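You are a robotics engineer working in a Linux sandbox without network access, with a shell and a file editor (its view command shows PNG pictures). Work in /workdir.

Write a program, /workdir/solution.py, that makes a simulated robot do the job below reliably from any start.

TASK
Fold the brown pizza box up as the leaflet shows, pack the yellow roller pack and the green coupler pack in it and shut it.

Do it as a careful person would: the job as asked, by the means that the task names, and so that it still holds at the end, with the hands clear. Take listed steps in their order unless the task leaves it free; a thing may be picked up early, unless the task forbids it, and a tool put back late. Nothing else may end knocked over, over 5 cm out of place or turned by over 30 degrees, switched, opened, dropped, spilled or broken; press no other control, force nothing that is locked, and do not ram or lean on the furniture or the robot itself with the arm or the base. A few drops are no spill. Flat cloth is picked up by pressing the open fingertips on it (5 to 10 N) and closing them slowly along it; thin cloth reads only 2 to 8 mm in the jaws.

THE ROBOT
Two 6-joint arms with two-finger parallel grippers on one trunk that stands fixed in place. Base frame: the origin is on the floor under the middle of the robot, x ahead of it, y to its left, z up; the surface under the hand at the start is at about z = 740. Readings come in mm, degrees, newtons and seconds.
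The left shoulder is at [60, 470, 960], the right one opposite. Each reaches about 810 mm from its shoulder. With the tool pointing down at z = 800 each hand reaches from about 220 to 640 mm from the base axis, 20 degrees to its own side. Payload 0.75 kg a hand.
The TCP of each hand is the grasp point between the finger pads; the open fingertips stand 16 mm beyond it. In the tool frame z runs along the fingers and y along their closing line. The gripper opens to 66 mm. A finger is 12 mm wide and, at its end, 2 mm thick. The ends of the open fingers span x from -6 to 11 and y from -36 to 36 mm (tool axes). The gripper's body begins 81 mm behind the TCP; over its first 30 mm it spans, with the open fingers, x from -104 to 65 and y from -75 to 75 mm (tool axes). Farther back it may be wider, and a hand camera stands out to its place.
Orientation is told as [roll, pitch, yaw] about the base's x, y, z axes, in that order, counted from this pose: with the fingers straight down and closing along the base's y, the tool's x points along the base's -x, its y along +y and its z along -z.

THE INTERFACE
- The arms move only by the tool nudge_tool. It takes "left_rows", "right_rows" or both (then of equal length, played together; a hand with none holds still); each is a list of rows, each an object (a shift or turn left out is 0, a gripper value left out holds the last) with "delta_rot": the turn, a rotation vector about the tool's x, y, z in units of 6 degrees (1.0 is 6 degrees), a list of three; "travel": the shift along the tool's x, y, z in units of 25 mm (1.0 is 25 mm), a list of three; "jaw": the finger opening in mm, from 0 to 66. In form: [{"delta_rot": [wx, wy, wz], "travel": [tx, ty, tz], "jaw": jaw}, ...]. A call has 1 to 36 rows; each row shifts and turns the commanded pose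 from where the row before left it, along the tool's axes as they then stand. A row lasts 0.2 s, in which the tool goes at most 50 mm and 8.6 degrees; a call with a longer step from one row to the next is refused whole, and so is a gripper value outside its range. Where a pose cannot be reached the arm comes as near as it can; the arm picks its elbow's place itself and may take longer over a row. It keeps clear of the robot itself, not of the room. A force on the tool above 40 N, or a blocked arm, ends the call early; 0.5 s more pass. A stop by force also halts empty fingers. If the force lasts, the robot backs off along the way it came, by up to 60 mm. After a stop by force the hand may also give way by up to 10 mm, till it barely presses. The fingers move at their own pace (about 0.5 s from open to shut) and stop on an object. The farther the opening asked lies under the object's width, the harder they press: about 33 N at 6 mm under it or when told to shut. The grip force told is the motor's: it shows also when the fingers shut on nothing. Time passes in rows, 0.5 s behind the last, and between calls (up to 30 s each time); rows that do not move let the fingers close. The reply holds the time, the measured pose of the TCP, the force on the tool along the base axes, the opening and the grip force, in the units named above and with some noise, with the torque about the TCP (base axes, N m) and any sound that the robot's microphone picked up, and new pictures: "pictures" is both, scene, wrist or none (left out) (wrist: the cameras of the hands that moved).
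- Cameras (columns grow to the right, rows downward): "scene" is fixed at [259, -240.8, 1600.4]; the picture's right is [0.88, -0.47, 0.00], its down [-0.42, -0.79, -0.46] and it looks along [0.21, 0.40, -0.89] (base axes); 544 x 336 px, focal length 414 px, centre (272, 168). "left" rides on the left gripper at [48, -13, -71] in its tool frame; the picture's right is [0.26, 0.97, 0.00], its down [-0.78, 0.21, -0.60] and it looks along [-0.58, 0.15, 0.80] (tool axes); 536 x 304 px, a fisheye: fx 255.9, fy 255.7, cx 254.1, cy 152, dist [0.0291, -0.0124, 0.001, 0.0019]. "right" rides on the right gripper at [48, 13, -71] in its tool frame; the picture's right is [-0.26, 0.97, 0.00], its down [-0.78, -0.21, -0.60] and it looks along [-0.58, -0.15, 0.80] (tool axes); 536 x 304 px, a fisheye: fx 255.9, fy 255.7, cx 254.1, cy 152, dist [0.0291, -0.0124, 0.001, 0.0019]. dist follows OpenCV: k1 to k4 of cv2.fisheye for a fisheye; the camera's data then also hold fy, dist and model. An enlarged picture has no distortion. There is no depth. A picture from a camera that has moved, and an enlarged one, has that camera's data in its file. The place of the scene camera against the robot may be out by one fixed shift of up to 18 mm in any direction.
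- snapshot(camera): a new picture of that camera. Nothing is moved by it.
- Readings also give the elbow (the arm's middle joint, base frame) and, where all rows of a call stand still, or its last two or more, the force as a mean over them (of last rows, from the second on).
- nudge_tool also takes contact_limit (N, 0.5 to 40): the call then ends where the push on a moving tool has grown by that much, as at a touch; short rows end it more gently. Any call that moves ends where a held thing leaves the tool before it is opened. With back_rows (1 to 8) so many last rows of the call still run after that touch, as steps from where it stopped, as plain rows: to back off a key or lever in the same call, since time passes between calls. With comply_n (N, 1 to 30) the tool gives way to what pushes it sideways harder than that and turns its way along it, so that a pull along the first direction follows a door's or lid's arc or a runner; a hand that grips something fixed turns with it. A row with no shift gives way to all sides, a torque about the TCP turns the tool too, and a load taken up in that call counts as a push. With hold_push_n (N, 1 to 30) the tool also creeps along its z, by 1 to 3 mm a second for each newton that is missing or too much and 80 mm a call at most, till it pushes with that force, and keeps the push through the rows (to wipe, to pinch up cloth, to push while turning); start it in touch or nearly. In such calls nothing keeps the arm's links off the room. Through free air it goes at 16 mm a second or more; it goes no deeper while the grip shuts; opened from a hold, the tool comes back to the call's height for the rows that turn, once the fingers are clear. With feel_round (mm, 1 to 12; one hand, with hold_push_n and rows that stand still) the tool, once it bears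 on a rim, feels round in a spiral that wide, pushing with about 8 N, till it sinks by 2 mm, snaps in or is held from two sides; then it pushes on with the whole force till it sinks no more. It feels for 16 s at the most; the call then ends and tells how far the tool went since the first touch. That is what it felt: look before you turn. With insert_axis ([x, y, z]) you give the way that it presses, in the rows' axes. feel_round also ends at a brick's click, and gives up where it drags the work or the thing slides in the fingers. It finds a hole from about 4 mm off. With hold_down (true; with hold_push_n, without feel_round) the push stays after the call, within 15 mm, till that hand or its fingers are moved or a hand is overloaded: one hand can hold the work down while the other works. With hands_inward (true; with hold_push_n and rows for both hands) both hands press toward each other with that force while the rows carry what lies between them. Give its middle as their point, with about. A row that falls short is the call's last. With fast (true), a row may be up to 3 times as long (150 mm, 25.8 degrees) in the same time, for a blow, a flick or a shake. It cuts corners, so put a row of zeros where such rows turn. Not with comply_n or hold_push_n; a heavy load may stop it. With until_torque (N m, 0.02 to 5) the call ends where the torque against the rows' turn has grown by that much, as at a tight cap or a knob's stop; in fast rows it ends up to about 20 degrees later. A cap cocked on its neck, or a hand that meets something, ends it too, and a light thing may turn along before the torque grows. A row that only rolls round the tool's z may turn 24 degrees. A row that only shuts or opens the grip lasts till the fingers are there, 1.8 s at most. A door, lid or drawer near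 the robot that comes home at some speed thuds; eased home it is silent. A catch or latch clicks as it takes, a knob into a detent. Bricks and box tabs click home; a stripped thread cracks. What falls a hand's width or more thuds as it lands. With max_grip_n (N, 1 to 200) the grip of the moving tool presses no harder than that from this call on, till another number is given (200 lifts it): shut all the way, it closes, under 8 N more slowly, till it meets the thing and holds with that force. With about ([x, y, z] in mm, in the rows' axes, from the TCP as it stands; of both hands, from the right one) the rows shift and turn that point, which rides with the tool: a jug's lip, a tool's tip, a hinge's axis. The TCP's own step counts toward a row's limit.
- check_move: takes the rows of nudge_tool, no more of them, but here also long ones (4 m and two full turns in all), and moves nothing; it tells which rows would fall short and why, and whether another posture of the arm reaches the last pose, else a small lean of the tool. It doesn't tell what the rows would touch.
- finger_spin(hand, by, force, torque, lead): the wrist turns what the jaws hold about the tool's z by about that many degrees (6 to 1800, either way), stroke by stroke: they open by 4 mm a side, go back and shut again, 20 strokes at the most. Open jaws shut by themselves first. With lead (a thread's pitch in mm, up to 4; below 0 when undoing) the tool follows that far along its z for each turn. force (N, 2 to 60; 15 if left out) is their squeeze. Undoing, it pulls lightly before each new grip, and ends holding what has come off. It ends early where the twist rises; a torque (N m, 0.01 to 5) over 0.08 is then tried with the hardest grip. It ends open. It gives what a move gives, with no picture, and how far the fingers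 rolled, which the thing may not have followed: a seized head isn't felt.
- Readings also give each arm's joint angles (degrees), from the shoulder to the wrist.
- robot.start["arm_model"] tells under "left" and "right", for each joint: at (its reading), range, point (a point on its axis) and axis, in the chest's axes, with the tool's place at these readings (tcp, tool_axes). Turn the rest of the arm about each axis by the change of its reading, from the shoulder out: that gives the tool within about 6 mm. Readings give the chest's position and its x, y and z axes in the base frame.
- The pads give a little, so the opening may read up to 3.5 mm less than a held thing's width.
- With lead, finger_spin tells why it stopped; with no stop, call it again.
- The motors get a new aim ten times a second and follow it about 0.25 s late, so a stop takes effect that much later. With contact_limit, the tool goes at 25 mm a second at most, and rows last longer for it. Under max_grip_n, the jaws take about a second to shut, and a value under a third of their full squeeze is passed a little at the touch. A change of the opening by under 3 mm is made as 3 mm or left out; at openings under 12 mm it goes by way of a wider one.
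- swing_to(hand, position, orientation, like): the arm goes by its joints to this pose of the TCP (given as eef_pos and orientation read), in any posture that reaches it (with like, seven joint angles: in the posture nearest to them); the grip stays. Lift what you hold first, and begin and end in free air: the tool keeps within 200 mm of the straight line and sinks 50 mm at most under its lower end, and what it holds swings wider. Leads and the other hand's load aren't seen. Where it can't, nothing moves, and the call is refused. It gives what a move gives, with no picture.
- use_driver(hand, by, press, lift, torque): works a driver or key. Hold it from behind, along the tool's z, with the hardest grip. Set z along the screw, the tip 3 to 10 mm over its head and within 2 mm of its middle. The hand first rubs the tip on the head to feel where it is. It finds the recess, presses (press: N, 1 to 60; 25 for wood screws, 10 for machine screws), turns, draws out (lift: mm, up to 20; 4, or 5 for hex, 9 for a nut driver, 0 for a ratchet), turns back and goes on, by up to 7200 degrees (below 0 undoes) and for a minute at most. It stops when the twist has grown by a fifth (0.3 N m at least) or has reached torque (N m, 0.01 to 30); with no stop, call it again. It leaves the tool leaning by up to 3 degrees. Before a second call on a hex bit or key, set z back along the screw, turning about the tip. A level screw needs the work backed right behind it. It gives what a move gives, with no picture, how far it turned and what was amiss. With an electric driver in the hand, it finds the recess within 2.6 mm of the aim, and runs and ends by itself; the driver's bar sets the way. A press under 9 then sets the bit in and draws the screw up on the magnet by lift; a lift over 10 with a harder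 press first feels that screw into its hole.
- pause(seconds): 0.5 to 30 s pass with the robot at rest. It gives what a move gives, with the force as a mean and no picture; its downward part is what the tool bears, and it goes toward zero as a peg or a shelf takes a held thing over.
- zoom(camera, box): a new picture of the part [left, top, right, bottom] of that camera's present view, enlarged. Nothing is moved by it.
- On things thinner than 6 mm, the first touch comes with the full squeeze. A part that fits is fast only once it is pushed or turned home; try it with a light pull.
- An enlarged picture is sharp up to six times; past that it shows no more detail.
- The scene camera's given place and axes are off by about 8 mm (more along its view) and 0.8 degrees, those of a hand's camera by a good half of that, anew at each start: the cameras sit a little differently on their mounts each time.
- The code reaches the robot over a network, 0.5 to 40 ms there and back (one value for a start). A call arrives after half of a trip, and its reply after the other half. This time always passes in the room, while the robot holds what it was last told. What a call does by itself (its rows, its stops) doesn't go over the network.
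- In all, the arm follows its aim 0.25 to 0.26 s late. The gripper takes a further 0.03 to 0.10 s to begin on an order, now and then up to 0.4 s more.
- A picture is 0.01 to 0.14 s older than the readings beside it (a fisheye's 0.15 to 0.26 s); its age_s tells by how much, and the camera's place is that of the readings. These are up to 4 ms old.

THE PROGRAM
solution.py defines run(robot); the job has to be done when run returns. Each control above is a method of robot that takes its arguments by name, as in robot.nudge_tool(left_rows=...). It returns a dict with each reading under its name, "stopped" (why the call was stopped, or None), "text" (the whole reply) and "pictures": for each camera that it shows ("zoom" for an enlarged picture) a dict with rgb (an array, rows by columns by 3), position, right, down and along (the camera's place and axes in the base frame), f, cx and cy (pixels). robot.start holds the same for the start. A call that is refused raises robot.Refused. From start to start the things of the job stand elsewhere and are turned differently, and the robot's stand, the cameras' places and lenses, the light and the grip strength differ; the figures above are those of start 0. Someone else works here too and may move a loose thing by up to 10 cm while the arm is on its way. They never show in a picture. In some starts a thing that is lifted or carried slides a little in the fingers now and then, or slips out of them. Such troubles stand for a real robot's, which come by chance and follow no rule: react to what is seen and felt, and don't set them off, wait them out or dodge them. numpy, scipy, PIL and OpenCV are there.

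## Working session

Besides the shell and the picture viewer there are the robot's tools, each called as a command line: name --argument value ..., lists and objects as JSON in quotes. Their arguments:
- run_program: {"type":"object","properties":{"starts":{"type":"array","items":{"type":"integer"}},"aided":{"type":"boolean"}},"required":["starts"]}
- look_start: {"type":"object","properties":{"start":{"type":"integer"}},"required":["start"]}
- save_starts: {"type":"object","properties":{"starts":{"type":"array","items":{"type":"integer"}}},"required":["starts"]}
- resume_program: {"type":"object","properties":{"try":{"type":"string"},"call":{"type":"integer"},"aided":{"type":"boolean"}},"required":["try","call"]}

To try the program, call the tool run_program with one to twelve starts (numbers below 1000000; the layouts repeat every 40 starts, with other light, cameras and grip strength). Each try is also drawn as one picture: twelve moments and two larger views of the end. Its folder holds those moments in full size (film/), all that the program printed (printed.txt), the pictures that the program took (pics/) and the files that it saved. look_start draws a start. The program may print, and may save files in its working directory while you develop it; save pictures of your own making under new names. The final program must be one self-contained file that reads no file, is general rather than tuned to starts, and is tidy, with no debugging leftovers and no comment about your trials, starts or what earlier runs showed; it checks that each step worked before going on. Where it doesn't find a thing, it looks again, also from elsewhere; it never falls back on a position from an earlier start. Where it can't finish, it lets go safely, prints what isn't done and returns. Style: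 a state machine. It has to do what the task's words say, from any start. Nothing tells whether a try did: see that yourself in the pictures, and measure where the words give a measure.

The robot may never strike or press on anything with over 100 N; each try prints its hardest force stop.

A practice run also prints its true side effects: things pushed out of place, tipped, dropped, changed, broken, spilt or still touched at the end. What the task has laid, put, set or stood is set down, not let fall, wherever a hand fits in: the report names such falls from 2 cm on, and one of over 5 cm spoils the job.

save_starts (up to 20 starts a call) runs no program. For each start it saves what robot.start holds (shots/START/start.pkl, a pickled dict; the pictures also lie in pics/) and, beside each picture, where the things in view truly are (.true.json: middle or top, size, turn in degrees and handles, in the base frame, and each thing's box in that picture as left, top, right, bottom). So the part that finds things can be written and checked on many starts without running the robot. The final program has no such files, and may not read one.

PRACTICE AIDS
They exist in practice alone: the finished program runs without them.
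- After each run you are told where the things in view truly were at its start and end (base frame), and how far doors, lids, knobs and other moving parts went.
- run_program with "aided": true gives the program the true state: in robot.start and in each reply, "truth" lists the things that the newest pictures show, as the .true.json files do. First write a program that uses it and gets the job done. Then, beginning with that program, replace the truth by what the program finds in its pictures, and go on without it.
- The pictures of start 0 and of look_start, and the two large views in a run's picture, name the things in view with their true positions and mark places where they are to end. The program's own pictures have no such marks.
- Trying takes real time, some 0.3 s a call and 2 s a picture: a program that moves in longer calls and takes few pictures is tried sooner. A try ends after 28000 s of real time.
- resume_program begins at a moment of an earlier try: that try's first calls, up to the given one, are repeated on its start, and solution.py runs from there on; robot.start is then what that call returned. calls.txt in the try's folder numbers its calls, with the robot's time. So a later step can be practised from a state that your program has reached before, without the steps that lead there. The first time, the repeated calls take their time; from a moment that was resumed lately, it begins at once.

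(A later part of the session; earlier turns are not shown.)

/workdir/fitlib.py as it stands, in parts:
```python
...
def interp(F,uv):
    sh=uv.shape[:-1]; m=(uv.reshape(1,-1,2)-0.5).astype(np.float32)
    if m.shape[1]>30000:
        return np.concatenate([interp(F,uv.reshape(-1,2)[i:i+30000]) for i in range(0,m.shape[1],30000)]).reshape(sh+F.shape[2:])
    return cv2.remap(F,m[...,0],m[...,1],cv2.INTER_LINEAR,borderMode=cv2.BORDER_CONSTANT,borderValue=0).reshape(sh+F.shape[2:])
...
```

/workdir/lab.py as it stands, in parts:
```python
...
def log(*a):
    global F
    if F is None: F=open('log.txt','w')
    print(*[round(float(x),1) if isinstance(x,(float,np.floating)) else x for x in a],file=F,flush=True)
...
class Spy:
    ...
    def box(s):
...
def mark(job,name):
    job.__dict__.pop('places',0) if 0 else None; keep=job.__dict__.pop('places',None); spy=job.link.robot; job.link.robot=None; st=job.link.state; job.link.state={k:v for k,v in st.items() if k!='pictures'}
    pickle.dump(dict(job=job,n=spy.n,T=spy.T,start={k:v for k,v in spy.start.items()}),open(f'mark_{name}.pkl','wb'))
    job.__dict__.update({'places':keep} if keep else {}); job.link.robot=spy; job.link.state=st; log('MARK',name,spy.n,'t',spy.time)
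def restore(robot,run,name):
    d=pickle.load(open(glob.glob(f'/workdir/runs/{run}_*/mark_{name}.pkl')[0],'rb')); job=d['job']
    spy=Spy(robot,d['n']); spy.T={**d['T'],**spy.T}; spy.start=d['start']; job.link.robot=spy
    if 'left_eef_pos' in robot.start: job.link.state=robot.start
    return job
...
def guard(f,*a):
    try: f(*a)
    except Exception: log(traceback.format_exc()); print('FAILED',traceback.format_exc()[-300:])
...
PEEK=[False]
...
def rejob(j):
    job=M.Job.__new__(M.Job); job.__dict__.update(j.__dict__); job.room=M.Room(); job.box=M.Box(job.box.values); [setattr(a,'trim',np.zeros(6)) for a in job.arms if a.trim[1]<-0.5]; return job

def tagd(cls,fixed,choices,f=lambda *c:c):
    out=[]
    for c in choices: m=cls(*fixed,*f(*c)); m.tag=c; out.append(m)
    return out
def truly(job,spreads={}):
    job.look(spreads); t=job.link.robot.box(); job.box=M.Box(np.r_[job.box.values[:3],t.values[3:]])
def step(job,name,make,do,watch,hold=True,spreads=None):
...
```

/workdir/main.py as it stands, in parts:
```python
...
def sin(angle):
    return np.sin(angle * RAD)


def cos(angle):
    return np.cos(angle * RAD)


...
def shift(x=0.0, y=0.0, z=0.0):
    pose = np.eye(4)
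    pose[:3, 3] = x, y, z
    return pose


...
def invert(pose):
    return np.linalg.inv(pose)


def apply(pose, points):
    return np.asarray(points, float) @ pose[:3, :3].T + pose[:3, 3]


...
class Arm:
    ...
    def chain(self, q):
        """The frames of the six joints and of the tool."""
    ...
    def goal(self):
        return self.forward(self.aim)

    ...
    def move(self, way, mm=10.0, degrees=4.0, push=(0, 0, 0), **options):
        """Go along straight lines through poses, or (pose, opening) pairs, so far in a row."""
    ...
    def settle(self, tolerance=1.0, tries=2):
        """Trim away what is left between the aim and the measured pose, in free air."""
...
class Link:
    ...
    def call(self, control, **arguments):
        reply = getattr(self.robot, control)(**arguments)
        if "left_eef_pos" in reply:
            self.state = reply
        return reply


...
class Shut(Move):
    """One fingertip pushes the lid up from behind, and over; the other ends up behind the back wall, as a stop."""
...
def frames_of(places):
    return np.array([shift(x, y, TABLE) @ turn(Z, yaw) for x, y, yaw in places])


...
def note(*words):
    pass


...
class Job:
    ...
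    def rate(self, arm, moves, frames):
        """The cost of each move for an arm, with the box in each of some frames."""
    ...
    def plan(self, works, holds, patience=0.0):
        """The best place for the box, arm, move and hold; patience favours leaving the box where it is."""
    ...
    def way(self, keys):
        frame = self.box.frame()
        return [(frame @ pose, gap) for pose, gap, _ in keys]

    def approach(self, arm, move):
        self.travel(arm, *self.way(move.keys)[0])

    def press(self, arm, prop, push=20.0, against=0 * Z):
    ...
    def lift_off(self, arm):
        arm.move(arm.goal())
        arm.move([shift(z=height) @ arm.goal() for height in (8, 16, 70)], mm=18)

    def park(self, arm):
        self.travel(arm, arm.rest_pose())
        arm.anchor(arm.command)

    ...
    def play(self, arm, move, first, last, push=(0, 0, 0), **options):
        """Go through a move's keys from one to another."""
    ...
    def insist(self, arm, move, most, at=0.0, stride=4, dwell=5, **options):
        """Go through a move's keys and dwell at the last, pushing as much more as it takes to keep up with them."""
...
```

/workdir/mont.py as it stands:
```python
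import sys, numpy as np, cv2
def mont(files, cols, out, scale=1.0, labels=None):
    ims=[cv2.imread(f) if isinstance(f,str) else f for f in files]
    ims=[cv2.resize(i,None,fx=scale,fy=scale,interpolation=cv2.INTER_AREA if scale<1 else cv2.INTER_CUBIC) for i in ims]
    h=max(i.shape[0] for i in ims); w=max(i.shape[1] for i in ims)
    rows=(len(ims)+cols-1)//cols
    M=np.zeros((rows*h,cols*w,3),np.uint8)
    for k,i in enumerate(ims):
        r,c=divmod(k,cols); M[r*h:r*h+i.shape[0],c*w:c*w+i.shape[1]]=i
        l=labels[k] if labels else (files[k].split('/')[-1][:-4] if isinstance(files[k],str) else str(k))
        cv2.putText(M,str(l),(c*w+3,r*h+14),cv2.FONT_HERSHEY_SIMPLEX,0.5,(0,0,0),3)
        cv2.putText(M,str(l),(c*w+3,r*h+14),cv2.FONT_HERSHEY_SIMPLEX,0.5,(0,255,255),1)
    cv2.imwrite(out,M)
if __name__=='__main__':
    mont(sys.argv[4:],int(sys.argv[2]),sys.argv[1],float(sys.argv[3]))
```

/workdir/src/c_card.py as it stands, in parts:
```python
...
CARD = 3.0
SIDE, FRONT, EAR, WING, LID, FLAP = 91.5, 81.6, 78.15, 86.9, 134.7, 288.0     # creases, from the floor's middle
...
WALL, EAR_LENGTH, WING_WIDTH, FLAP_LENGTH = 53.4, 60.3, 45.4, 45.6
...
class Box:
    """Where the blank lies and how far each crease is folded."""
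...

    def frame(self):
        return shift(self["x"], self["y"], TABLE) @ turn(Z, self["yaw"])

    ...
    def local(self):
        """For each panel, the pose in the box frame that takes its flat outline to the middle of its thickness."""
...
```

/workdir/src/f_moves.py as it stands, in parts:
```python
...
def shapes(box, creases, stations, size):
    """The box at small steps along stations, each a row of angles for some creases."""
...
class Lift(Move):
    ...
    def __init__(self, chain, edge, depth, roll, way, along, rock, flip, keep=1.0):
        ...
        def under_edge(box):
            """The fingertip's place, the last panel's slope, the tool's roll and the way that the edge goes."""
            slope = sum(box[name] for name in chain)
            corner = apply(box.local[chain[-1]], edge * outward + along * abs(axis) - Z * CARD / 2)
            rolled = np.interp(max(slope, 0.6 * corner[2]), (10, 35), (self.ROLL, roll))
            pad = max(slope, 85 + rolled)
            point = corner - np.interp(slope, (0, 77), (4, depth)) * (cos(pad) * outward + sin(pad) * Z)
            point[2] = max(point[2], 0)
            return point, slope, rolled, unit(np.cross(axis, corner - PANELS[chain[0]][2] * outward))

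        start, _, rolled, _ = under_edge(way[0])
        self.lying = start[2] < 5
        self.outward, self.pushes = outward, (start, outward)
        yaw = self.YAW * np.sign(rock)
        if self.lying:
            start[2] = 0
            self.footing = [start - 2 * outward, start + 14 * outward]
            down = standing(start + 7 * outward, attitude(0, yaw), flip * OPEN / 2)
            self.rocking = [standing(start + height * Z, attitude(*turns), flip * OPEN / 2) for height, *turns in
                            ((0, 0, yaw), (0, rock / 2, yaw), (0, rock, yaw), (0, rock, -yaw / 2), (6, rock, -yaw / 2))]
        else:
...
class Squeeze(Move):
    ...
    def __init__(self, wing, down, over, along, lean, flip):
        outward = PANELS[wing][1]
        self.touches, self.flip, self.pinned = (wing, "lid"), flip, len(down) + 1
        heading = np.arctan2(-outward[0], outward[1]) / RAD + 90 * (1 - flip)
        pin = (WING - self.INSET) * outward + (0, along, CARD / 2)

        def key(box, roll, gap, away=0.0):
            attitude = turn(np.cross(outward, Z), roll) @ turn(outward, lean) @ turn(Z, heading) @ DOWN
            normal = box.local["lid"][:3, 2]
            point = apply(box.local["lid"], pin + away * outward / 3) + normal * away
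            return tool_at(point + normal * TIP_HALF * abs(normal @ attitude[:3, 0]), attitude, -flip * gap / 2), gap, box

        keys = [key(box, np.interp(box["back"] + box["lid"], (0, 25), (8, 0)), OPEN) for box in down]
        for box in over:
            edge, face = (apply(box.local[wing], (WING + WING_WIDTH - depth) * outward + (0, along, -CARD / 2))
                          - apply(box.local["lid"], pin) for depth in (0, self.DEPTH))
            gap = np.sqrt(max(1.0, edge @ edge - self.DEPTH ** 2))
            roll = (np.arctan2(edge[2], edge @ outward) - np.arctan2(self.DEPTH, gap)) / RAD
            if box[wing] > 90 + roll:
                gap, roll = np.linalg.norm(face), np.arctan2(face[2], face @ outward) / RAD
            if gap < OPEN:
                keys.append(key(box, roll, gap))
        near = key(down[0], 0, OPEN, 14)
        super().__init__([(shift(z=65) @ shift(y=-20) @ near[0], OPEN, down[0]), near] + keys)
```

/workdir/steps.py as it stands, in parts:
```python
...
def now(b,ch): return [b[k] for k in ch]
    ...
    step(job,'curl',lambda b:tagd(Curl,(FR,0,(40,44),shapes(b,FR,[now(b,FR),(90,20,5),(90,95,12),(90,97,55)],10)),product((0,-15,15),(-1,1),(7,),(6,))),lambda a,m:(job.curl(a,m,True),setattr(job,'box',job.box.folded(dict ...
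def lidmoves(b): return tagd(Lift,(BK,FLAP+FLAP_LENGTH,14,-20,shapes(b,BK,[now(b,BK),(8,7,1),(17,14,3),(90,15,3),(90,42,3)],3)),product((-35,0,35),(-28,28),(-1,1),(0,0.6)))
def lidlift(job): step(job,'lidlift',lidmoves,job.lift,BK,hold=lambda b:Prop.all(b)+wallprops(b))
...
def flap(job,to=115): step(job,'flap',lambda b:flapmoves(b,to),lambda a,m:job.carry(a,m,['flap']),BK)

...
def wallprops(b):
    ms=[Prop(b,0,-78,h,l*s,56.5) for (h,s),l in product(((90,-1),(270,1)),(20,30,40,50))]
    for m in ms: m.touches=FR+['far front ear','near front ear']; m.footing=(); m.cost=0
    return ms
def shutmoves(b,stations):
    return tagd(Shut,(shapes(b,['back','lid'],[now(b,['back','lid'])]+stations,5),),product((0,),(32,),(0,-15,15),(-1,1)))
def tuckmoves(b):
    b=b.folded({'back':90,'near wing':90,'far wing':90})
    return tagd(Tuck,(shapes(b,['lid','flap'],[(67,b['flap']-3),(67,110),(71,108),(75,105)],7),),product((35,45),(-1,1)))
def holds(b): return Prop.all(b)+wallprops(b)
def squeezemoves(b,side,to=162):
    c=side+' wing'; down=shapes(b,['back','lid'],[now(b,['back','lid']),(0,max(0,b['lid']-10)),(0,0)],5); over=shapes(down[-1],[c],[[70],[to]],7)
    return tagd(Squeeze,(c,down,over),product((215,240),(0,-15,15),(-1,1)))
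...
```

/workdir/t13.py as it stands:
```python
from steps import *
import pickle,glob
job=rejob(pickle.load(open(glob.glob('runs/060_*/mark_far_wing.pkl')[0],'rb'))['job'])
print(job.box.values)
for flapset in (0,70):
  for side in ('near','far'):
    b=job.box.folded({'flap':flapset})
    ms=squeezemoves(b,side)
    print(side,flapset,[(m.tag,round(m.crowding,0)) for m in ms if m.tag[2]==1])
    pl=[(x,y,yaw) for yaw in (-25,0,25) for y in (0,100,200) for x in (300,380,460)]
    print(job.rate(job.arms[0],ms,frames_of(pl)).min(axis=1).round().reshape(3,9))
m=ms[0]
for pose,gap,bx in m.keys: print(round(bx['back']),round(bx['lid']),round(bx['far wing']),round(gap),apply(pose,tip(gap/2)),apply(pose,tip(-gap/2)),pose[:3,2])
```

```bash
cd /workdir; python3 - <<'E'
s=open('src/c_card.py').read()
s=s.replace('''    def frame(self):
        return shift(self["x"]''','''    def rocked(self, shape):
        """This box tipped back as a whole, till its lid is where that of another shape is."""
        tipped, motion = Box(self.values), shape.local["lid"] @ invert(self.local["lid"])
        tipped.local = {name: motion @ pose for name, pose in self.local.items()}
        return tipped

    def frame(self):
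        return shift(self["x"]''')
open('src/c_card.py','w').write(s)
s=open('src/f_moves.py').read()
s=s.replace('''np.interp(box["back"] + box["lid"], (0, 25), (8, 0))''','''np.interp(box.local["lid"][2, 1], (0, 0.4), (8, 0))''')
s=s.replace('''            edge, face = (apply(box.local[wing], (WING + WING_WIDTH - depth) * outward + (0, along, -CARD / 2))
                          - apply(box.local["lid"], pin) for depth in (0, self.DEPTH))''','''            edge, face = (apply(box.local[wing], (WING + WING_WIDTH - depth) * outward + (0, along, -CARD / 2))
                          - apply(box.local["lid"], pin) for depth in (0, self.DEPTH))''')
open('src/f_moves.py','w').write(s)
s=open('steps.py').read()
a=s.index('def squeezemoves')
s=s[:a]+'''def squeezemoves(b,side,to=159):
    c=side+' wing'; way=shapes(b,['back','lid'],[now(b,['back','lid']),(0,b['lid']),(0,0)],5)
    down=[b.rocked(w) for w in way]; over=[w.rocked(way[-1]) for w in shapes(b,[c],[[70],[to]],7)]
    return tagd(Squeeze,(c,down,over),product((215,240),(0,-15,15),(-1,1)))
def squeeze(job,side,to=159): step(job,side+' squeeze',lambda b:squeezemoves(b,side,to),job.squeeze,[side+' wing']+BK,hold=False)
'''
open('steps.py','w').write(s)
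E
python3 t13.py | head -17
```

```text
[333.9 219.5 -14.1  89.5  81.   98.2  39.8  17.7   0.   90.   70.8  89.6  86.4  89.8  70.1  89.6  86.1]
near 0 [((215, 0, 1), 0.0), ((215, -15, 1), 0.0), ((215, 15, 1), inf), ((240, 0, 1), 0.0), ((240, -15, 1), 0.0), ((240, 15, 1), np.float64(17.0))]
[[ 0.  0. inf  0.  0. inf  0.  0.  0.]
 [inf  0.  0. inf  0.  0. inf  0.  0.]
 [inf inf  0. inf inf  0. inf inf  0.]]
far 0 [((215, 0, 1), inf), ((215, -15, 1), inf), ((215, 15, 1), np.float64(5.0)), ((240, 0, 1), np.float64(19.0)), ((240, -15, 1), inf), ((240, 15, 1), 0.0)]
[[12. inf inf 12. 15. inf 21. 17. inf]
 [ 0. 16. inf  0.  1. 17. 15.  9.  9.]
 [inf  0. 19. inf  0.  0. inf  6.  0.]]
near 70 [((215, 0, 1), inf), ((215, -15, 1), 0.0), ((215, 15, 1), inf), ((240, 0, 1), inf), ((240, -15, 1), inf), ((240, 15, 1), inf)]
[[ 0.  3. inf  0.  0. inf  1.  0.  0.]
 [inf  6.  0. inf  0.  0. inf  0.  0.]
 [inf inf 15. inf inf 15. inf inf 11.]]
far 70 [((215, 0, 1), inf), ((215, -15, 1), inf), ((215, 15, 1), inf), ((240, 0, 1), inf), ((240, -15, 1), inf), ((240, 15, 1), np.float64(15.0))]
[[27. inf inf 28. 30. inf inf inf inf]
 [15. 32. inf 16. 16. 33. 30. 25. 25.]
 [inf 15. 48. inf 15. 15. inf 21. 15.]]
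```

resume_program --try "060_start6" --call 640 --aided true

```text
start 6: the program ran to its end; ended at 1162 s after 126 calls; force stops 1, the hardest at 49 N; side effects: none; picture: runs/063_start6/film.png
truly, at the start (base frame, mm): brown pizza box middle [380.0, 126.0, 741.0], turned -5.0 degrees; yellow roller pack middle [556.0, -203.0, 757.0], turned 99.0 degrees; brown pizza box inside top [381.0, 128.0, 743.0], turned -5.0 degrees; green coupler pack middle [447.0, -221.0, 757.0], turned 99.0 degrees; brown pizza box back wall middle [390.0, 234.0, 741.0], turned to -0.0 degrees (shut 90.0, open 0.0); brown pizza box left back ear middle [272.0, 244.0, 741.0], turned to 0.0 degrees (shut 90.0, open 0.0); brown pizza box left side middle [263.0, 136.0, 741.0], turned to -0.0 degrees (shut 90.0, open 0.0); brown pizza box right back ear middle [507.0, 224.0, 741.0], turned to 0.0 degrees (shut 90.0, open 0.0); brown pizza box right side middle [498.0, 117.0, 741.0], turned to 0.0 degrees (shut 90.0, open 0.0); brown pizza box lid middle [398.0, 337.0, 741.0], turned to 0.0 degrees (shut 90.0, open 0.0); brown pizza box front wall middle [371.0, 19.0, 741.0], turned to -0.0 degrees (shut 90.0, open 0.0); brown pizza box left lid wing middle [291.0, 349.0, 741.0], turned to 0.0 degrees (shut 90.0, open 0.0); brown pizza box left front ear middle [254.0, 29.0, 741.0], turned to -0.0 degrees (shut 90.0, open 0.0); brown pizza box right lid wing middle [506.0, 331.0, 741.0], turned to 0.0 degrees (shut 90.0, open 0.0); brown pizza box wall top middle [369.0, -11.0, 741.0], turned to -0.0 degrees (shut 90.0, open 0.0); brown pizza box right front ear middle [489.0, 9.0, 741.0], turned to -0.0 degrees (shut 90.0, open 0.0)
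truly, at the end (base frame, mm): brown pizza box middle [284.0, 187.0, 741.0], turned -10.0 degrees; yellow roller pack middle [556.0, -203.0, 757.0], turned 99.0 degrees; brown pizza box inside top [284.0, 189.0, 743.0], turned -10.0 degrees; green coupler pack middle [447.0, -221.0, 757.0], turned 99.0 degrees; brown pizza box lid flap middle [312.0, 347.0, 948.0], turned to 1.3 degrees (shut 90.0, open 0.0); brown pizza box left lid wing middle [219.0, 320.0, 860.0], turned to 91.6 degrees (shut 90.0, open 0.0); brown pizza box lid middle [308.0, 324.0, 852.0], turned to 32.7 degrees (shut 90.0, open 0.0); brown pizza box right lid wing middle [390.0, 290.0, 860.0], turned to 90.6 degrees (shut 90.0, open 0.0); brown pizza box left back ear middle [236.0, 277.0, 768.0], turned to 86.5 degrees (shut 90.0, open 0.0); brown pizza box back wall middle [301.0, 287.0, 760.0], turned to 43.3 degrees (shut 90.0, open 0.0)
truly, parts that move: brown pizza box back wall turns from 90 (shut) to 0 (open) degrees: -0 at the start, -0 to 68.6 on the way, 43.3 at the end; brown pizza box left back ear turns from 90 (shut) to 0 (open) degrees: 0 at the start, 0 to 88.3 on the way, 86.5 at the end; brown pizza box left side turns from 90 (shut) to 0 (open) degrees: -0 at the start, -0 to 89.9 on the way, 89.8 at the end; brown pizza box right back ear turns from 90 (shut) to 0 (open) degrees: 0 at the start, 0 to 89 on the way, 88.2 at the end; brown pizza box right side turns from 90 (shut) to 0 (open) degrees: 0 at the start, 0 to 91.5 on the way, 91.4 at the end; brown pizza box lid turns from 90 (shut) to 0 (open) degrees: 0 at the start, 0 to 56.7 on the way, 32.7 at the end; brown pizza box front wall turns from 90 (shut) to 0 (open) degrees: -0 at the start, -0 to 89.5 on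 the way, 89.5 at the end; brown pizza box left lid wing turns from 90 (shut) to 0 (open) degrees: 0 at the start, 0 to 156.4 on the way, 91.6 at the end
```

```bash
cd /workdir; d=$(ls -d runs/* | tail -1); echo $d; cat $d/log.txt | sed 's/front=90 top=81 inner=98//' | cut -c1-170
```

```text
runs/063_start6
== far squeeze t 979.5
plan 19.9 [260.   70.  -14.1] left (240, 15, 1) crowd 0.0 hold None None
  647 slid e [14  8  0] g 66 F 29 [40. 25.  3.] 18.0 0.7 | FWg=70 back=37 lid=16 flap=0.0
  want [260.   70.  -14.1]
653 look [278.4  73.7 -10.2] err [-0.6 -0.3 -1.2] fit 72  | front=90 top=82 inner=97 back=37 lid=17 FW=90 FWg=70 FFE=90 FBE=86 NW=90 NWg=70 NFE=90 NBE=86
654 look [278.1  73.7 -10.3] err [-0.9 -0.3 -1.3] fit 76  | front=90 top=82 inner=97 back=37 lid=17 FW=90 FWg=70 FFE=90 FBE=86 NW=90 NWg=70 NFE=90 NBE=86
plan 2.6 [278.1  73.7 -10.3] left (240, 15, 1) crowd 0.0 hold None None
  657 play e [0 1 1] g 66 F 4 [70, 17] | FWg=70 back=37 lid=17 flap=0.0
  659 play e [ 0 -1 -1] g 66 F 5 [70, 17] | FWg=70 back=35 lid=17 flap=0.0 tilt=17
  661 play e [ 0 -1  0] g 66 F 4 [70, 17] | FWg=70 back=35 lid=16 flap=0.0 tilt=35
  663 play e [1 0 0] g 66 F 7 [70, 17] | FWg=70 back=35 lid=12 flap=0.0 tilt=47
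  665 play e [0 0 0] g 65 F 20 [70, 17] | FWg=70 back=35 lid=12 flap=0.1 tilt=47
  667 play e [0 0 0] g 47 F 21 [104, 17] | FWg=102 back=35 lid=12 flap=0.1 tilt=47
  669 play e [ 1 -1  0] g 30 F 29 [132, 17] | FWg=131 back=35 lid=12 flap=0.1 tilt=47
  671 play e [1 0 0] g 20 F 16 [159, 17] | FWg=156 back=35 lid=12 flap=0.1 tilt=47
  673 dwelt e [1 0 0] g 20 F 17 1.2 | FWg=156 back=35 lid=12 flap=0.1 tilt=47
  675 play e [ 0 -1  1] g 30 F 17 [132, 17] | FWg=131 back=35 lid=12 flap=0.1 tilt=47
  677 play e [0 0 0] g 52 F 12 [97, 17] | FWg=94 back=35 lid=12 flap=0.1 tilt=47
  679 play e [ 0 -1  0] g 65 F 21 [70, 17] | FWg=91 back=35 lid=12 flap=0.1 tilt=47
  681 play e [-1 -1  1] g 65 F 6 [70, 17] | FWg=91 back=35 lid=13 flap=0.1 tilt=35
  683 play e [-1  1  1] g 65 F 6 [70, 17] | FWg=91 back=35 lid=13 flap=0.1 tilt=35
  685 play e [-1 -1  1] g 65 F 5 [70, 17] | FWg=91 back=35 lid=13 flap=0.1 tilt=35
688 look [276.7  69.  -10.4] err [ -4.3 -21.   -0.4] fit 86 back=7±2.7 lid=5±3.8 flap=1±2.4 FWg=106±1.4 | front=90 top=82 inner=97 back=35 lid=13 FW=90 FWg=91 FFE=90 FBE=
MARK far_squeeze 688 t 1050.2
== near squeeze t 1050.2
plan 9.2 [300.   70.  -10.4] left (215, 0, 1) crowd 0.0 hold None None
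  696 slid e [-4 -4  0] g 66 F 23 [ 0. 25.  3.] 0.0 0.3 | NWg=70 back=36 lid=16 flap=0.1
  want [300.   70.  -10.4]
702 look [297.5  71.1 -10. ] err [-2.5 -1.9 -1. ] fit 80  | front=90 top=82 inner=97 back=36 lid=16 FW=90 FWg=91 FFE=90 FBE=86 NW=90 NWg=70 NFE=90 NBE=86
703 look [297.4  71.2 -10.1] err [-2.6 -1.8 -1.1] fit 84  | front=90 top=82 inner=97 back=36 lid=16 FW=90 FWg=91 FFE=90 FBE=86 NW=90 NWg=70 NFE=90 NBE=86
plan 0.0 [297.4  71.2 -10.1] left (215, 0, 1) crowd 0.0 hold None None
  706 play e [1 0 2] g 65 F 3 [70, 16] | NWg=70 back=36 lid=16 flap=0.1
  709 play e [-2  1 -1] g 65 F 4 [70, 16] | NWg=70 back=35 lid=16 flap=0.1 tilt=18
  711 play e [-2  0 -1] g 65 F 7 [70, 16] | NWg=70 back=35 lid=16 flap=0.1 tilt=35
  713 play e [ 0 -1  0] g 65 F 10 [70, 16] | NWg=70 back=35 lid=12 flap=0.1 tilt=47
  715 play e [ 1 -1  0] g 64 F 18 [70, 16] | NWg=70 back=35 lid=12 flap=0.1 tilt=47
  717 play e [-1  0  0] g 48 F 38 [104, 16] | NWg=99 back=35 lid=12 flap=0.1 tilt=47
  719 play e [0 0 0] g 28 F 38 [132, 16] | NWg=134 back=35 lid=12 flap=0.1 tilt=47
  721 play e [ 0 -1  1] g 20 F 16 [159, 16] | NWg=156 back=35 lid=12 flap=0.1 tilt=47
  723 dwelt e [0 0 1] g 20 F 15 0.1 | NWg=156 back=35 lid=12 flap=0.1 tilt=47
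  725 play e [0 0 0] g 28 F 28 [132, 16] | NWg=134 back=35 lid=12 flap=0.1 tilt=47
  727 play e [ 0 -1 -1] g 51 F 9 [97, 16] | NWg=94 back=35 lid=12 flap=0.1 tilt=47
  729 play e [-2  1 -1] g 65 F 9 [70, 16] | NWg=92 back=35 lid=12 flap=0.1 tilt=47
  731 play e [ 1 -2  1] g 65 F 9 [70, 16] | NWg=92 back=35 lid=13 flap=0.1 tilt=35
  733 play e [-2 -2  1] g 65 F 6 [70, 16] | NWg=92 back=35 lid=13 flap=0.1 tilt=35
  735 play e [-1  1  0] g 65 F 6 [70, 16] | NWg=92 back=35 lid=13 flap=0.1 tilt=35
738 look [299.7  72.  -10.5] err [ -1.3 -16.   -0.5] fit 78 back=32±2.7 lid=-28±3.1 flap=9±1.8 NWg=90±0.7 | front=90 top=82 inner=97 back=35 lid=13 FW=90 FWg=91 FFE=90 FB
MARK near_squeeze 738 t 1112.3
== flap t 1112.3
plan 10.0 [299.7  72.  -10.5] left (-30, 110, -1, 20) crowd 0.0 hold [ 0. 25.] 18.0
745 look [291.6  74.9  -4.4] err [ 27.2 -97.9   0.2] fit 11  | front=90 top=83 inner=97 back=35 lid=16 FW=92 FWg=91 FFE=90 FBE=88 NW=90 NWg=92 NFE=90 NBE=86 tilt=23
  748 play e [2 1 0] g 44 F 4 [0] | back=55 lid=23 flap=0.1 tilt=23
  751 gripped e [ 2  0 -2] g 0 F 4 | back=48 lid=21 flap=0.1 tilt=23
  ! 752 nudge_tool stopped in row 19 (left hand): the force on the tool passed its limit at 49 N (the readings are from after the stop); the commanded pose is now the mea
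  753 play e [0 0 0] g 0 F 6 [115] | back=58 lid=56 flap=-0.6 tilt=20
  755 dwelt e [-1  1  0] g 0 F 4 | back=60 lid=53 flap=-0.6 tilt=19
  757 play e [-2  2  1] g 0 F 8 [76] | back=67 lid=46 flap=1.3 tilt=18
766 look [268.8  78.   -9.5] err [ -15.1 -109.4    0.5] fit 26 back=83±8.0 lid=-34±8.8 flap=80±29.8 | front=90 top=83 inner=97 back=43 lid=33 FW=91 FWg=91 FFE=90 FBE=88 N
MARK flap 766 t 1161.6
```

```bash
cd /workdir; python3 - <<'E'
s=open('src/c_card.py').read()
a=s.index('    def rocked('); b=s.index('    def frame(self):')
s=s[:a]+s[b:]
open('src/c_card.py','w').write(s)
s=open('src/f_moves.py').read()
s=s.replace('''np.interp(box.local["lid"][2, 1], (0, 0.4), (8, 0))''','''np.interp(box["back"] + box["lid"], (0, 25), (8, 0))''')
s=s.replace('''            point = corner - np.interp(slope, (0, 77), (4, depth)) * (cos(pad) * outward + sin(pad) * Z)
            point[2] = max(point[2], 0)
''','''            under = np.interp(slope, (0, 77), (4, depth)) if self.lying else max(depth, 14)
            point = corner - under * (cos(pad) * outward + sin(pad) * Z)
            point[2] = max(point[2], 0 if self.lying else 2)
''')
s=s.replace('''        start, _, rolled, _ = under_edge(way[0])
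        self.lying = start[2] < 5
''','''        self.lying = apply(way[0].local[chain[-1]], edge * outward)[2] < 13
        start, _, rolled, _ = under_edge(way[0])
''')
open('src/f_moves.py','w').write(s)
s=open('steps.py').read()
a=s.index('def squeezemoves')
s=s[:a]+'''def squeezemoves(b,side,to=161):
    c=side+' wing'; down=shapes(b,['back','lid'],[now(b,['back','lid']),(0,max(0,b['lid']-10)),(0,0)],5); over=shapes(down[-1],[c],[[70],[to]],7)
    return tagd(Squeeze,(c,down,over),product((215,240),(0,-15,15),(-1,1)))
def squeeze(job,side,to=161): step(job,side+' squeeze',lambda b:squeezemoves(b,side,to),job.squeeze,[side+' wing']+BK,hold=holds)
'''
s=s.replace('(90,15,3),(90,42,3)]','(90,15,3),(90,35,3)]')
open('steps.py','w').write(s)
E
cat > solution.py <<'E'
import sys; sys.path.insert(0,'/workdir')
from steps import *
def run(robot): guard(body,robot)
def body(robot):
    job=rejob(restore(robot,'062','near_squeeze')); PEEK[0]=True; spy=job.link.robot
    lidlift(job); flap(job,115)
    job.watch=BK+['near wing','far wing']
    L,R=job.arms
    make=lambda b:[m for m in shutmoves(b,[(55,18),(90,22),(90,48),(90,90)]) if m.tag[2]==0]
    place,arm,S,P=job.plan(make(job.box),wallprops(job.box),patience=50)
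    log(job.rate(R,tuckmoves(job.box),frames_of([job.box.values[:3],place])))
E
```

```text
(no output)
```

resume_program --try "062_start6" --call 730 --aided true

```text
start 6: the program ran to its end; ended at 1279 s after 112 calls; force stops 0; side effects: none; picture: runs/064_start6/film.png
truly, at the start (base frame, mm): brown pizza box middle [380.0, 126.0, 741.0], turned -5.0 degrees; yellow roller pack middle [556.0, -203.0, 757.0], turned 99.0 degrees; brown pizza box inside top [381.0, 128.0, 743.0], turned -5.0 degrees; green coupler pack middle [447.0, -221.0, 757.0], turned 99.0 degrees; brown pizza box back wall middle [390.0, 234.0, 741.0], turned to -0.0 degrees (shut 90.0, open 0.0); brown pizza box left back ear middle [272.0, 244.0, 741.0], turned to 0.0 degrees (shut 90.0, open 0.0); brown pizza box left side middle [263.0, 136.0, 741.0], turned to -0.0 degrees (shut 90.0, open 0.0); brown pizza box right back ear middle [507.0, 224.0, 741.0], turned to 0.0 degrees (shut 90.0, open 0.0); brown pizza box right side middle [498.0, 117.0, 741.0], turned to 0.0 degrees (shut 90.0, open 0.0); brown pizza box lid middle [398.0, 337.0, 741.0], turned to 0.0 degrees (shut 90.0, open 0.0); brown pizza box front wall middle [371.0, 19.0, 741.0], turned to -0.0 degrees (shut 90.0, open 0.0); brown pizza box left lid wing middle [291.0, 349.0, 741.0], turned to 0.0 degrees (shut 90.0, open 0.0); brown pizza box left front ear middle [254.0, 29.0, 741.0], turned to -0.0 degrees (shut 90.0, open 0.0); brown pizza box right lid wing middle [506.0, 331.0, 741.0], turned to 0.0 degrees (shut 90.0, open 0.0); brown pizza box wall top middle [369.0, -11.0, 741.0], turned to -0.0 degrees (shut 90.0, open 0.0); brown pizza box right front ear middle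 [489.0, 9.0, 741.0], turned to -0.0 degrees (shut 90.0, open 0.0)
truly, at the end (base frame, mm): brown pizza box middle [429.0, 80.0, 741.0], turned -14.0 degrees; yellow roller pack middle [556.0, -203.0, 757.0], turned 99.0 degrees; brown pizza box inside top [429.0, 82.0, 743.0], turned -14.0 degrees; green coupler pack middle [447.0, -221.0, 757.0], turned 99.0 degrees; brown pizza box left lid wing middle [388.0, 262.0, 843.0], turned to 97.2 degrees (shut 90.0, open 0.0); brown pizza box lid flap middle [484.0, 297.0, 902.0], turned to 64.7 degrees (shut 90.0, open 0.0)
truly, parts that move: brown pizza box back wall turns from 90 (shut) to 0 (open) degrees: -0 at the start, -4.2 to 90.5 on the way, 33.7 at the end; brown pizza box left back ear turns from 90 (shut) to 0 (open) degrees: 0 at the start, 0 to 90 on the way, 85 at the end; brown pizza box left side turns from 90 (shut) to 0 (open) degrees: -0 at the start, -0 to 89.8 on the way, 89.6 at the end; brown pizza box right back ear turns from 90 (shut) to 0 (open) degrees: 0 at the start, 0 to 90 on the way, 85.5 at the end; brown pizza box right side turns from 90 (shut) to 0 (open) degrees: 0 at the start, 0 to 90 on the way, 89.9 at the end; brown pizza box lid turns from 90 (shut) to 0 (open) degrees: 0 at the start, 0 to 35.2 on the way, 12.4 at the end; brown pizza box front wall turns from 90 (shut) to 0 (open) degrees: -0 at the start, -0 to 89.7 on the way, 89.5 at the end; brown pizza box left lid wing turns from 90 (shut) to 0 (open) degrees: 0 at the start, 0 to 166.2 on the way, 97.2 at the end
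FAILED y", line 10, in body
    place,arm,S,P=job.plan(make(job.box),wallprops(job.box),patience=50)
                  ~~~~~~~~^^^^^^^^^^^^^^^^^^^^^^^^^^^^^^^^^^^^^^^^^^^^^^
  File "/workdir/main.py", line 1302, in plan
    raise Failure("the hands cannot reach it")
main.Failure: the hands cannot reach it
```

```bash
cd /workdir; d=$(ls -d runs/* | tail -1); echo $d; cat $d/log.txt | sed 's/front=90 top=81 inner=98//' | cut -c1-170
```

```text
runs/064_start6
== lidlift t 1104.7
plan 16.1 [470.  180.  -14.3] left (0, -28, 1, 0.6) crowd 0.0 hold [  0. -78.] 0
  738 slid e [ 4  0 -1] g 65 F 21 [ 0. 25.  3.] 0.0 0.1 | back=0.5 lid=8.1 flap=0.1
  want [470.  180.  -14.3]
744 look [473.5 178.6 -12.7] err [ 3.5 -3.4 -0.7] fit 79  |  lid=8.1 FW=90 FWg=93 FFE=90 FBE=85 NW=90 NWg=97 NFE=90 NBE=84
745 look [473.5 178.3 -12.7] err [ 3.5 -3.7 -0.7] fit 80  |  lid=8.1 FW=90 FWg=93 FFE=90 FBE=85 NW=90 NWg=97 NFE=90 NBE=84
plan 1.8 [473.5 178.3 -12.7] left (0, 28, 1, 0) crowd 0.0 hold [  0. -78.] 0
753 look [473.8 179.8 -12.1] err [ 4.  -2.8 -0.2] fit 66  |  lid=8.1 FW=90 FWg=93 FFE=90 FBE=85 NW=90 NWg=97 NFE=90 NBE=84
  756 play e [-1  0  2] g 65 F 4 [0, 8, 0] | back=0.5 lid=8.1 flap=0.1
  760 insist e [ 0 -4  1] g 65 F 6 [6, 7, 1] 0.0 | back=1.6 lid=15 flap=0.1
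  762 insist e [-1 -9 -3] g 65 F 6 [12, 10, 2] -0.8 | back=12 lid=14 flap=0.1
  764 insist e [-1 -4 -2] g 59 F 7 [20, 14, 3] -1.0 | back=21 lid=15 flap=0.1
  766 insist e [-1 -1 -1] g 50 F 6 [32, 14, 3] -1.1 | back=30 lid=18 flap=0.1
  768 insist e [0 2 0] g 41 F 6 [43, 14, 3] -1.1 | back=39 lid=21 flap=0.1
  770 insist e [0 1 0] g 33 F 6 [55, 15, 3] -0.6 | back=48 lid=23 flap=0.3
  772 insist e [ 0  1 -1] g 30 F 4 [67, 15, 3] -0.4 | back=57 lid=27 flap=0.3
  774 insist e [ 1  2 -1] g 30 F 10 [78, 15, 3] -0.1 | back=67 lid=30 flap=0.6
  776 insist e [ 0  0 -1] g 30 F 11 [90, 15, 3] 0.3 | back=78 lid=31 flap=0.6
  778 insist e [-1  0 -1] g 30 F 9 [90, 26, 3] 0.1 | back=86 lid=32 flap=0.6
  780 insist e [ 0  1 -2] g 30 F 11 [90, 35, 3] -0.2 | back=90 lid=35 flap=0.6
  782 insist e [ 0  1 -2] g 30 F 8 [90, 35, 3] -0.2 | back=90 lid=35 flap=0.6
  784 insist e [ 0  1 -2] g 30 F 8 [90, 35, 3] -0.3 | back=90 lid=35 flap=0.6
  786 insist e [ 0  1 -2] g 30 F 11 [90, 35, 3] -0.5 | back=90 lid=35 flap=0.6
  788 insist e [ 0  0 -2] g 30 F 10 [90, 35, 3] -0.6 | back=90 lid=35 flap=0.6
  790 insist e [ 0  0 -2] g 30 F 12 [90, 35, 3] -0.7 | back=90 lid=35 flap=0.6
799 look [471.6 180.1 -12.4] err [ 1.6 -2.9 -0.4] fit 88 back=59±4.8 lid=-8±6.3 flap=-7±3.7 |  back=42 lid=14 FW=90 FWg=93 FFE=90 FBE=86 NW=90 NWg=97 NFE=90 NBE=86
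MARK lidlift 799 t 1202.1
== flap t 1202.1
plan 20.9 [420.   70.  -12.4] left (30, 110, -1, 20) crowd 0.0 hold [ 0. 25.] 32.0
  807 slid e [11  6  1] g 66 F 24 [  0. -25.   3.] 0.0 0.2 | back=37 lid=11 flap=0.6
  want [420.   70.  -12.4]
813 look [431.9  76.7 -15.2] err [ 2.9 -3.3 -0.2] fit 70  |  back=37 lid=11 FW=90 FWg=93 FFE=90 FBE=86 NW=90 NWg=97 NFE=90 NBE=86
814 look [431.9  76.8 -15.1] err [ 2.9 -3.2 -0.1] fit 70  |  back=37 lid=11 FW=90 FWg=93 FFE=90 FBE=86 NW=90 NWg=97 NFE=90 NBE=86
plan 16.1 [431.9  76.8 -15.1] left (30, 110, -1, 20) crowd 0.0 hold [ 0. 25.] 32.0
820 look [431.6  75.7 -14.6] err [ 3.  -2.3 -0. ] fit 89  |  back=37 lid=11 FW=90 FWg=93 FFE=90 FBE=86 NW=90 NWg=97 NFE=90 NBE=86
  823 play e [-1 -2 -1] g 44 F 9 [1] | back=37 lid=11 flap=0.6
  827 gripped e [3 0 0] g 2 F 6 | back=37 lid=11 flap=0.5
  829 play e [ 1 -1  0] g 2 F 6 [115] | back=19 lid=12 flap=113
  831 dwelt e [ 1 -1  0] g 2 F 4 | back=19 lid=12 flap=113
  833 play e [ 0  0 -1] g 2 F 9 [76] | back=36 lid=12 flap=74
842 look [431.4  77.  -14.4] err [ 2.4 -3.  -0.4] fit 102 back=47±3.0 lid=-5±4.0 flap=68±0.8 |  back=34 lid=12 flap=65 FW=90 FWg=93 FFE=90 FBE=86 NW=90 NWg=97 NFE=90 NBE=
MARK flap 842 t 1279.3
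plan inf
Traceback (most recent call last):
  File "/workdir/lab.py", line 59, in guard
    try: f(*a)
         ~^^^^
  File "solution.py", line 10, in body
    place,arm,S,P=job.plan(make(job.box),wallprops(job.box),patience=50)
                  ~~~~~~~~^^^^^^^^^^^^^^^^^^^^^^^^^^^^^^^^^^^^^^^^^^^^^^
  File "/workdir/main.py", line 1302, in plan
    raise Failure("the hands cannot reach it")
main.Failure: the hands cannot reach it
```

```bash
cd /workdir; cat > solution.py <<'E'
import sys; sys.path.insert(0,'/workdir')
from steps import *
def run(robot): guard(body,robot)
def body(robot):
    job=rejob(restore(robot,'064','flap')); PEEK[0]=True; job.watch=BK+['near wing','far wing']; spy=job.link.robot
    L,R=job.arms; b=job.box
    place,arm,S,P=job.plan([m for m in shutmoves(b,[(55,18),(90,22),(90,48)]) if m.tag[2]==0],wallprops(b),patience=50)
    job.press(R,P,12,against=2*Y); truly(job); b=job.box
    job.approach(L,S); job.play(L,S,1,1,mm=14); L.settle(2.0); note('beside',job,L)
    job.insist(L,S,3,S.at,stride=4,dwell=1,mm=8); log(spy.box().values[:3])
    def leg(a,z): return Shut(shapes(b,['back','lid'],[(90,a),(90,z)],4),*S.tag)
    Ts=tuckmoves(b); r=job.rate(R,Ts,frames_of([b.values[:3]]))[0]; T=Ts[r.argmin()]; log(r,T.tag)
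    R.move(R.goal()); R.move(b.frame()@shift(0,-25,12)@invert(b.frame())@R.goal()); R.move(job.way(T.keys)[0],mm=14); R.settle(1.5)
    note('waiting',job,R); log(spy.box().values[:3]); mark(job,'waiting')
    job.insist(L,leg(48,67),3,S.at,stride=3,dwell=1,mm=6); log(spy.box().values[:3])
    n=len(T.keys); f=b.frame()[:3,:3]
    for k in range(1,n-2,3): job.play(R,T,k,min(k+2,n-3),push=f@(4*Y)*k/n,mm=5,rest=1); log(spy.box().values[:3])
    for k,(a,z) in zip((n-2,n-1),((67,71),(71,75))):
        job.play(R,T,k,k,push=f@(4*Y),mm=5); job.insist(L,leg(a,z),4,S.at,stride=2,dwell=0,mm=5)
    job.insist(L,leg(75,79),4,S.at,stride=2,dwell=1,mm=5); log(spy.box().values[:3])
    R.move(b.frame()@shift(0,-45,15)@invert(b.frame())@R.goal()); note('away',job,R)
    job.insist(L,leg(79,90),10,S.at,stride=2,dwell=3,mm=5); log(spy.box().values[:3])
    L.move(L.goal(),push=-14*Z,at=S.at,rest=3); note('pressed',job,L)
    L.move(L.goal()); L.move(b.frame()@shift(0,6,8)@invert(b.frame())@L.goal()); job.lift_off(L); note('off',job,L); job.park(R); job.park(L); note('parked',job,L)
    job.link.call('pause',seconds=20); note('later',job,L); mark(job,'shut')
E
```

```text
(no output)
```

resume_program --try "064_start6" --call 842 --aided true

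```text
start 6: the program ran to its end; ended at 1373 s after 83 calls; force stops 0; side effects: none; picture: runs/065_start6/film.png
truly, at the start (base frame, mm): brown pizza box middle [380.0, 126.0, 741.0], turned -5.0 degrees; yellow roller pack middle [556.0, -203.0, 757.0], turned 99.0 degrees; brown pizza box inside top [381.0, 128.0, 743.0], turned -5.0 degrees; green coupler pack middle [447.0, -221.0, 757.0], turned 99.0 degrees; brown pizza box back wall middle [390.0, 234.0, 741.0], turned to -0.0 degrees (shut 90.0, open 0.0); brown pizza box left back ear middle [272.0, 244.0, 741.0], turned to 0.0 degrees (shut 90.0, open 0.0); brown pizza box left side middle [263.0, 136.0, 741.0], turned to -0.0 degrees (shut 90.0, open 0.0); brown pizza box right back ear middle [507.0, 224.0, 741.0], turned to 0.0 degrees (shut 90.0, open 0.0); brown pizza box right side middle [498.0, 117.0, 741.0], turned to 0.0 degrees (shut 90.0, open 0.0); brown pizza box lid middle [398.0, 337.0, 741.0], turned to 0.0 degrees (shut 90.0, open 0.0); brown pizza box front wall middle [371.0, 19.0, 741.0], turned to -0.0 degrees (shut 90.0, open 0.0); brown pizza box left lid wing middle [291.0, 349.0, 741.0], turned to 0.0 degrees (shut 90.0, open 0.0); brown pizza box left front ear middle [254.0, 29.0, 741.0], turned to -0.0 degrees (shut 90.0, open 0.0); brown pizza box right lid wing middle [506.0, 331.0, 741.0], turned to 0.0 degrees (shut 90.0, open 0.0); brown pizza box wall top middle [369.0, -11.0, 741.0], turned to -0.0 degrees (shut 90.0, open 0.0); brown pizza box right front ear middle [489.0, 9.0, 741.0], turned to -0.0 degrees (shut 90.0, open 0.0)
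truly, at the end (base frame, mm): brown pizza box middle [431.0, 82.0, 742.0], turned -14.0 degrees; yellow roller pack middle [556.0, -203.0, 757.0], turned 99.0 degrees; green coupler pack middle [447.0, -221.0, 757.0], turned 99.0 degrees
truly, parts that move: brown pizza box back wall turns from 90 (shut) to 0 (open) degrees: -0 at the start, -0 to 90.5 on the way, 87.8 at the end; brown pizza box left back ear turns from 90 (shut) to 0 (open) degrees: 0 at the start, 0 to 90 on the way, 89.5 at the end; brown pizza box left side turns from 90 (shut) to 0 (open) degrees: -0 at the start, -0 to 89.7 on the way, 89.7 at the end; brown pizza box right back ear turns from 90 (shut) to 0 (open) degrees: 0 at the start, 0 to 90 on the way, 89.5 at the end; brown pizza box right side turns from 90 (shut) to 0 (open) degrees: 0 at the start, 0 to 90 on the way, 89.9 at the end; brown pizza box lid turns from 90 (shut) to 0 (open) degrees: 0 at the start, 0 to 94.7 on the way, 94.7 at the end; brown pizza box front wall turns from 90 (shut) to 0 (open) degrees: -0 at the start, -0 to 90.5 on the way, 89.5 at the end; brown pizza box left lid wing turns from 90 (shut) to 0 (open) degrees: 0 at the start, 0 to 97.5 on the way, 96.6 at the end
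```

```bash
cd /workdir; d=$(ls -d runs/* | tail -1); echo $d; cat $d/log.txt | sed 's/front=90 top=81 inner=98//' | cut -c1-170
```

```text
runs/065_start6
plan 12.9 [431.4  77.  -14.4] left (0, 32, 0, 1) crowd 0.0 hold [  0. -78.] 0
850 look [431.9  77.3 -14.3] err [ 2.9 -2.9 -0.1] fit 70  |  back=34 lid=12 flap=65 FW=90 FWg=93 FFE=90 FBE=86 NW=90 NWg=97 NFE=90 NBE=85
  853 play e [-2  1  1] g 66 F 4 [34, 12, 65] | back=34 lid=12 flap=65 NWg=97 FWg=93
  855 beside e [-1  0 -1] g 66 F 9 | back=34 lid=12 flap=65 NWg=97 FWg=93
  857 insist e [ 2 -4  2] g 66 F 12 [44, 15, 65] 0.0 | back=46 lid=16 flap=65 NWg=97 FWg=93
  859 insist e [ 0 -2  0] g 66 F 5 [59, 18, 65] -1.2 | back=60 lid=20 flap=65 NWg=97 FWg=93
  861 insist e [ 0  1 -1] g 66 F 10 [77, 20, 65] -1.7 | back=75 lid=24 flap=65 NWg=97 FWg=93
  863 insist e [-2  1 -3] g 66 F 9 [90, 26, 65] -1.5 | back=90 lid=28 flap=64 NWg=97 FWg=93
  865 insist e [ 0 -2  0] g 66 F 9 [90, 44, 65] -1.8 | back=90 lid=44 flap=64 NWg=97 FWg=93
  867 insist e [ 1 -2  0] g 66 F 11 [90, 48, 65] -2.4 | back=90 lid=48 flap=64 NWg=97 FWg=93
  869 insist e [ 1 -2  0] g 66 F 10 [90, 48, 65] -2.8 | back=90 lid=48 flap=64 NWg=97 FWg=93
[429.   80.2 -14.2]
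[22.3 21.2 31.2 31. ] (35, 1)
  875 waiting e [-1  1  0] g 66 F 9 | back=90 lid=48 flap=64 NWg=97 FWg=93
[429.4  79.8 -14.4]
MARK waiting 875 t 1313.1
  877 insist e [ 2 -3 -1] g 66 F 6 [90, 56, 65] 0.0 | back=90 lid=56 flap=64 NWg=97 FWg=93
  879 insist e [ 1 -3  0] g 66 F 6 [90, 67, 65] -1.3 | back=90 lid=67 flap=64 NWg=97 FWg=93
  881 insist e [ 1 -3 -1] g 66 F 4 [90, 67, 65] -2.0 | back=90 lid=67 flap=64 NWg=97 FWg=93
[429.8  77.8 -14.2]
  883 play e [1 0 0] g 66 F 12 [69] | back=90 lid=68 flap=70 NWg=97 FWg=93
[431.   79.  -13.7]
  885 play e [ 2 -1  0] g 66 F 12 [89] | back=88 lid=72 flap=82 NWg=97 FWg=93
[432.   79.8 -13.6]
  887 play e [ 4 -2  0] g 66 F 14 [110] | back=86 lid=74 flap=98 NWg=97 FWg=93
[432.2  80.4 -13.7]
  889 play e [4 2 3] g 66 F 5 [108] | back=86 lid=74 flap=103 NWg=97 FWg=93
  891 insist e [ 4  4 -1] g 66 F 8 [90, 71, 65] 0.0 | back=86 lid=76 flap=104 NWg=97 FWg=93
  893 play e [3 2 4] g 66 F 4 [105] | back=86 lid=77 flap=101 NWg=97 FWg=92
  895 insist e [ 4  4 -2] g 66 F 7 [90, 75, 65] 0.0 | back=86 lid=81 flap=98 NWg=97 FWg=92
  897 insist e [ 4  5 -2] g 66 F 8 [90, 79, 65] 0.0 | back=87 lid=85 flap=92 NWg=97 FWg=92
  899 insist e [ 4  5 -3] g 66 F 6 [90, 79, 65] -0.5 | back=87 lid=85 flap=92 NWg=97 FWg=92
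[433.2  82.6 -13.7]
  901 away e [1 0 0] g 66 F 12 | back=87 lid=85 flap=92 NWg=97 FWg=92
  903 insist e [ 2  4 -3] g 66 F 6 [90, 83, 65] 0.0 | back=87 lid=89 flap=90 NWg=97 FWg=92
  905 insist e [ 1  4 -2] g 66 F 12 [90, 90, 65] -1.3 | back=88 lid=95 flap=85 NWg=97 FWg=92
  907 insist e [ 1  4 -2] g 66 F 8 [90, 90, 65] -2.3 | back=88 lid=95 flap=85 NWg=97 FWg=92
  909 insist e [ 1  4 -2] g 66 F 9 [90, 90, 65] -3.0 | back=88 lid=95 flap=85 NWg=97 FWg=92
  911 insist e [ 1  4 -2] g 66 F 8 [90, 90, 65] -3.0 | back=88 lid=95 flap=85 NWg=97 FWg=92
[431.2  83.4 -13.7]
  913 pressed e [ 2  3 -2] g 66 F 22 | back=88 lid=95 flap=85 NWg=97 FWg=92
  918 off e [ 0  0 -1] g 66 F 6 | back=88 lid=95 flap=85 NWg=97 FWg=92
  923 parked e [0 0 0] g 66 F 4 | back=88 lid=95 flap=85 NWg=97 FWg=92
  925 later e [ 0  0 -1] g 66 F 2 | back=88 lid=95 flap=85 NWg=97 FWg=92
MARK shut 925 t 1373.4
```

```bash
cd /workdir; d=runs/065_start6; python3 mont.py view/m.png 3 0.75 $d/pk875.png $d/pk881.png $d/pk887.png $d/pk897.png $d/pk913.png $d/pk925.png
```

```text
(no output)
```

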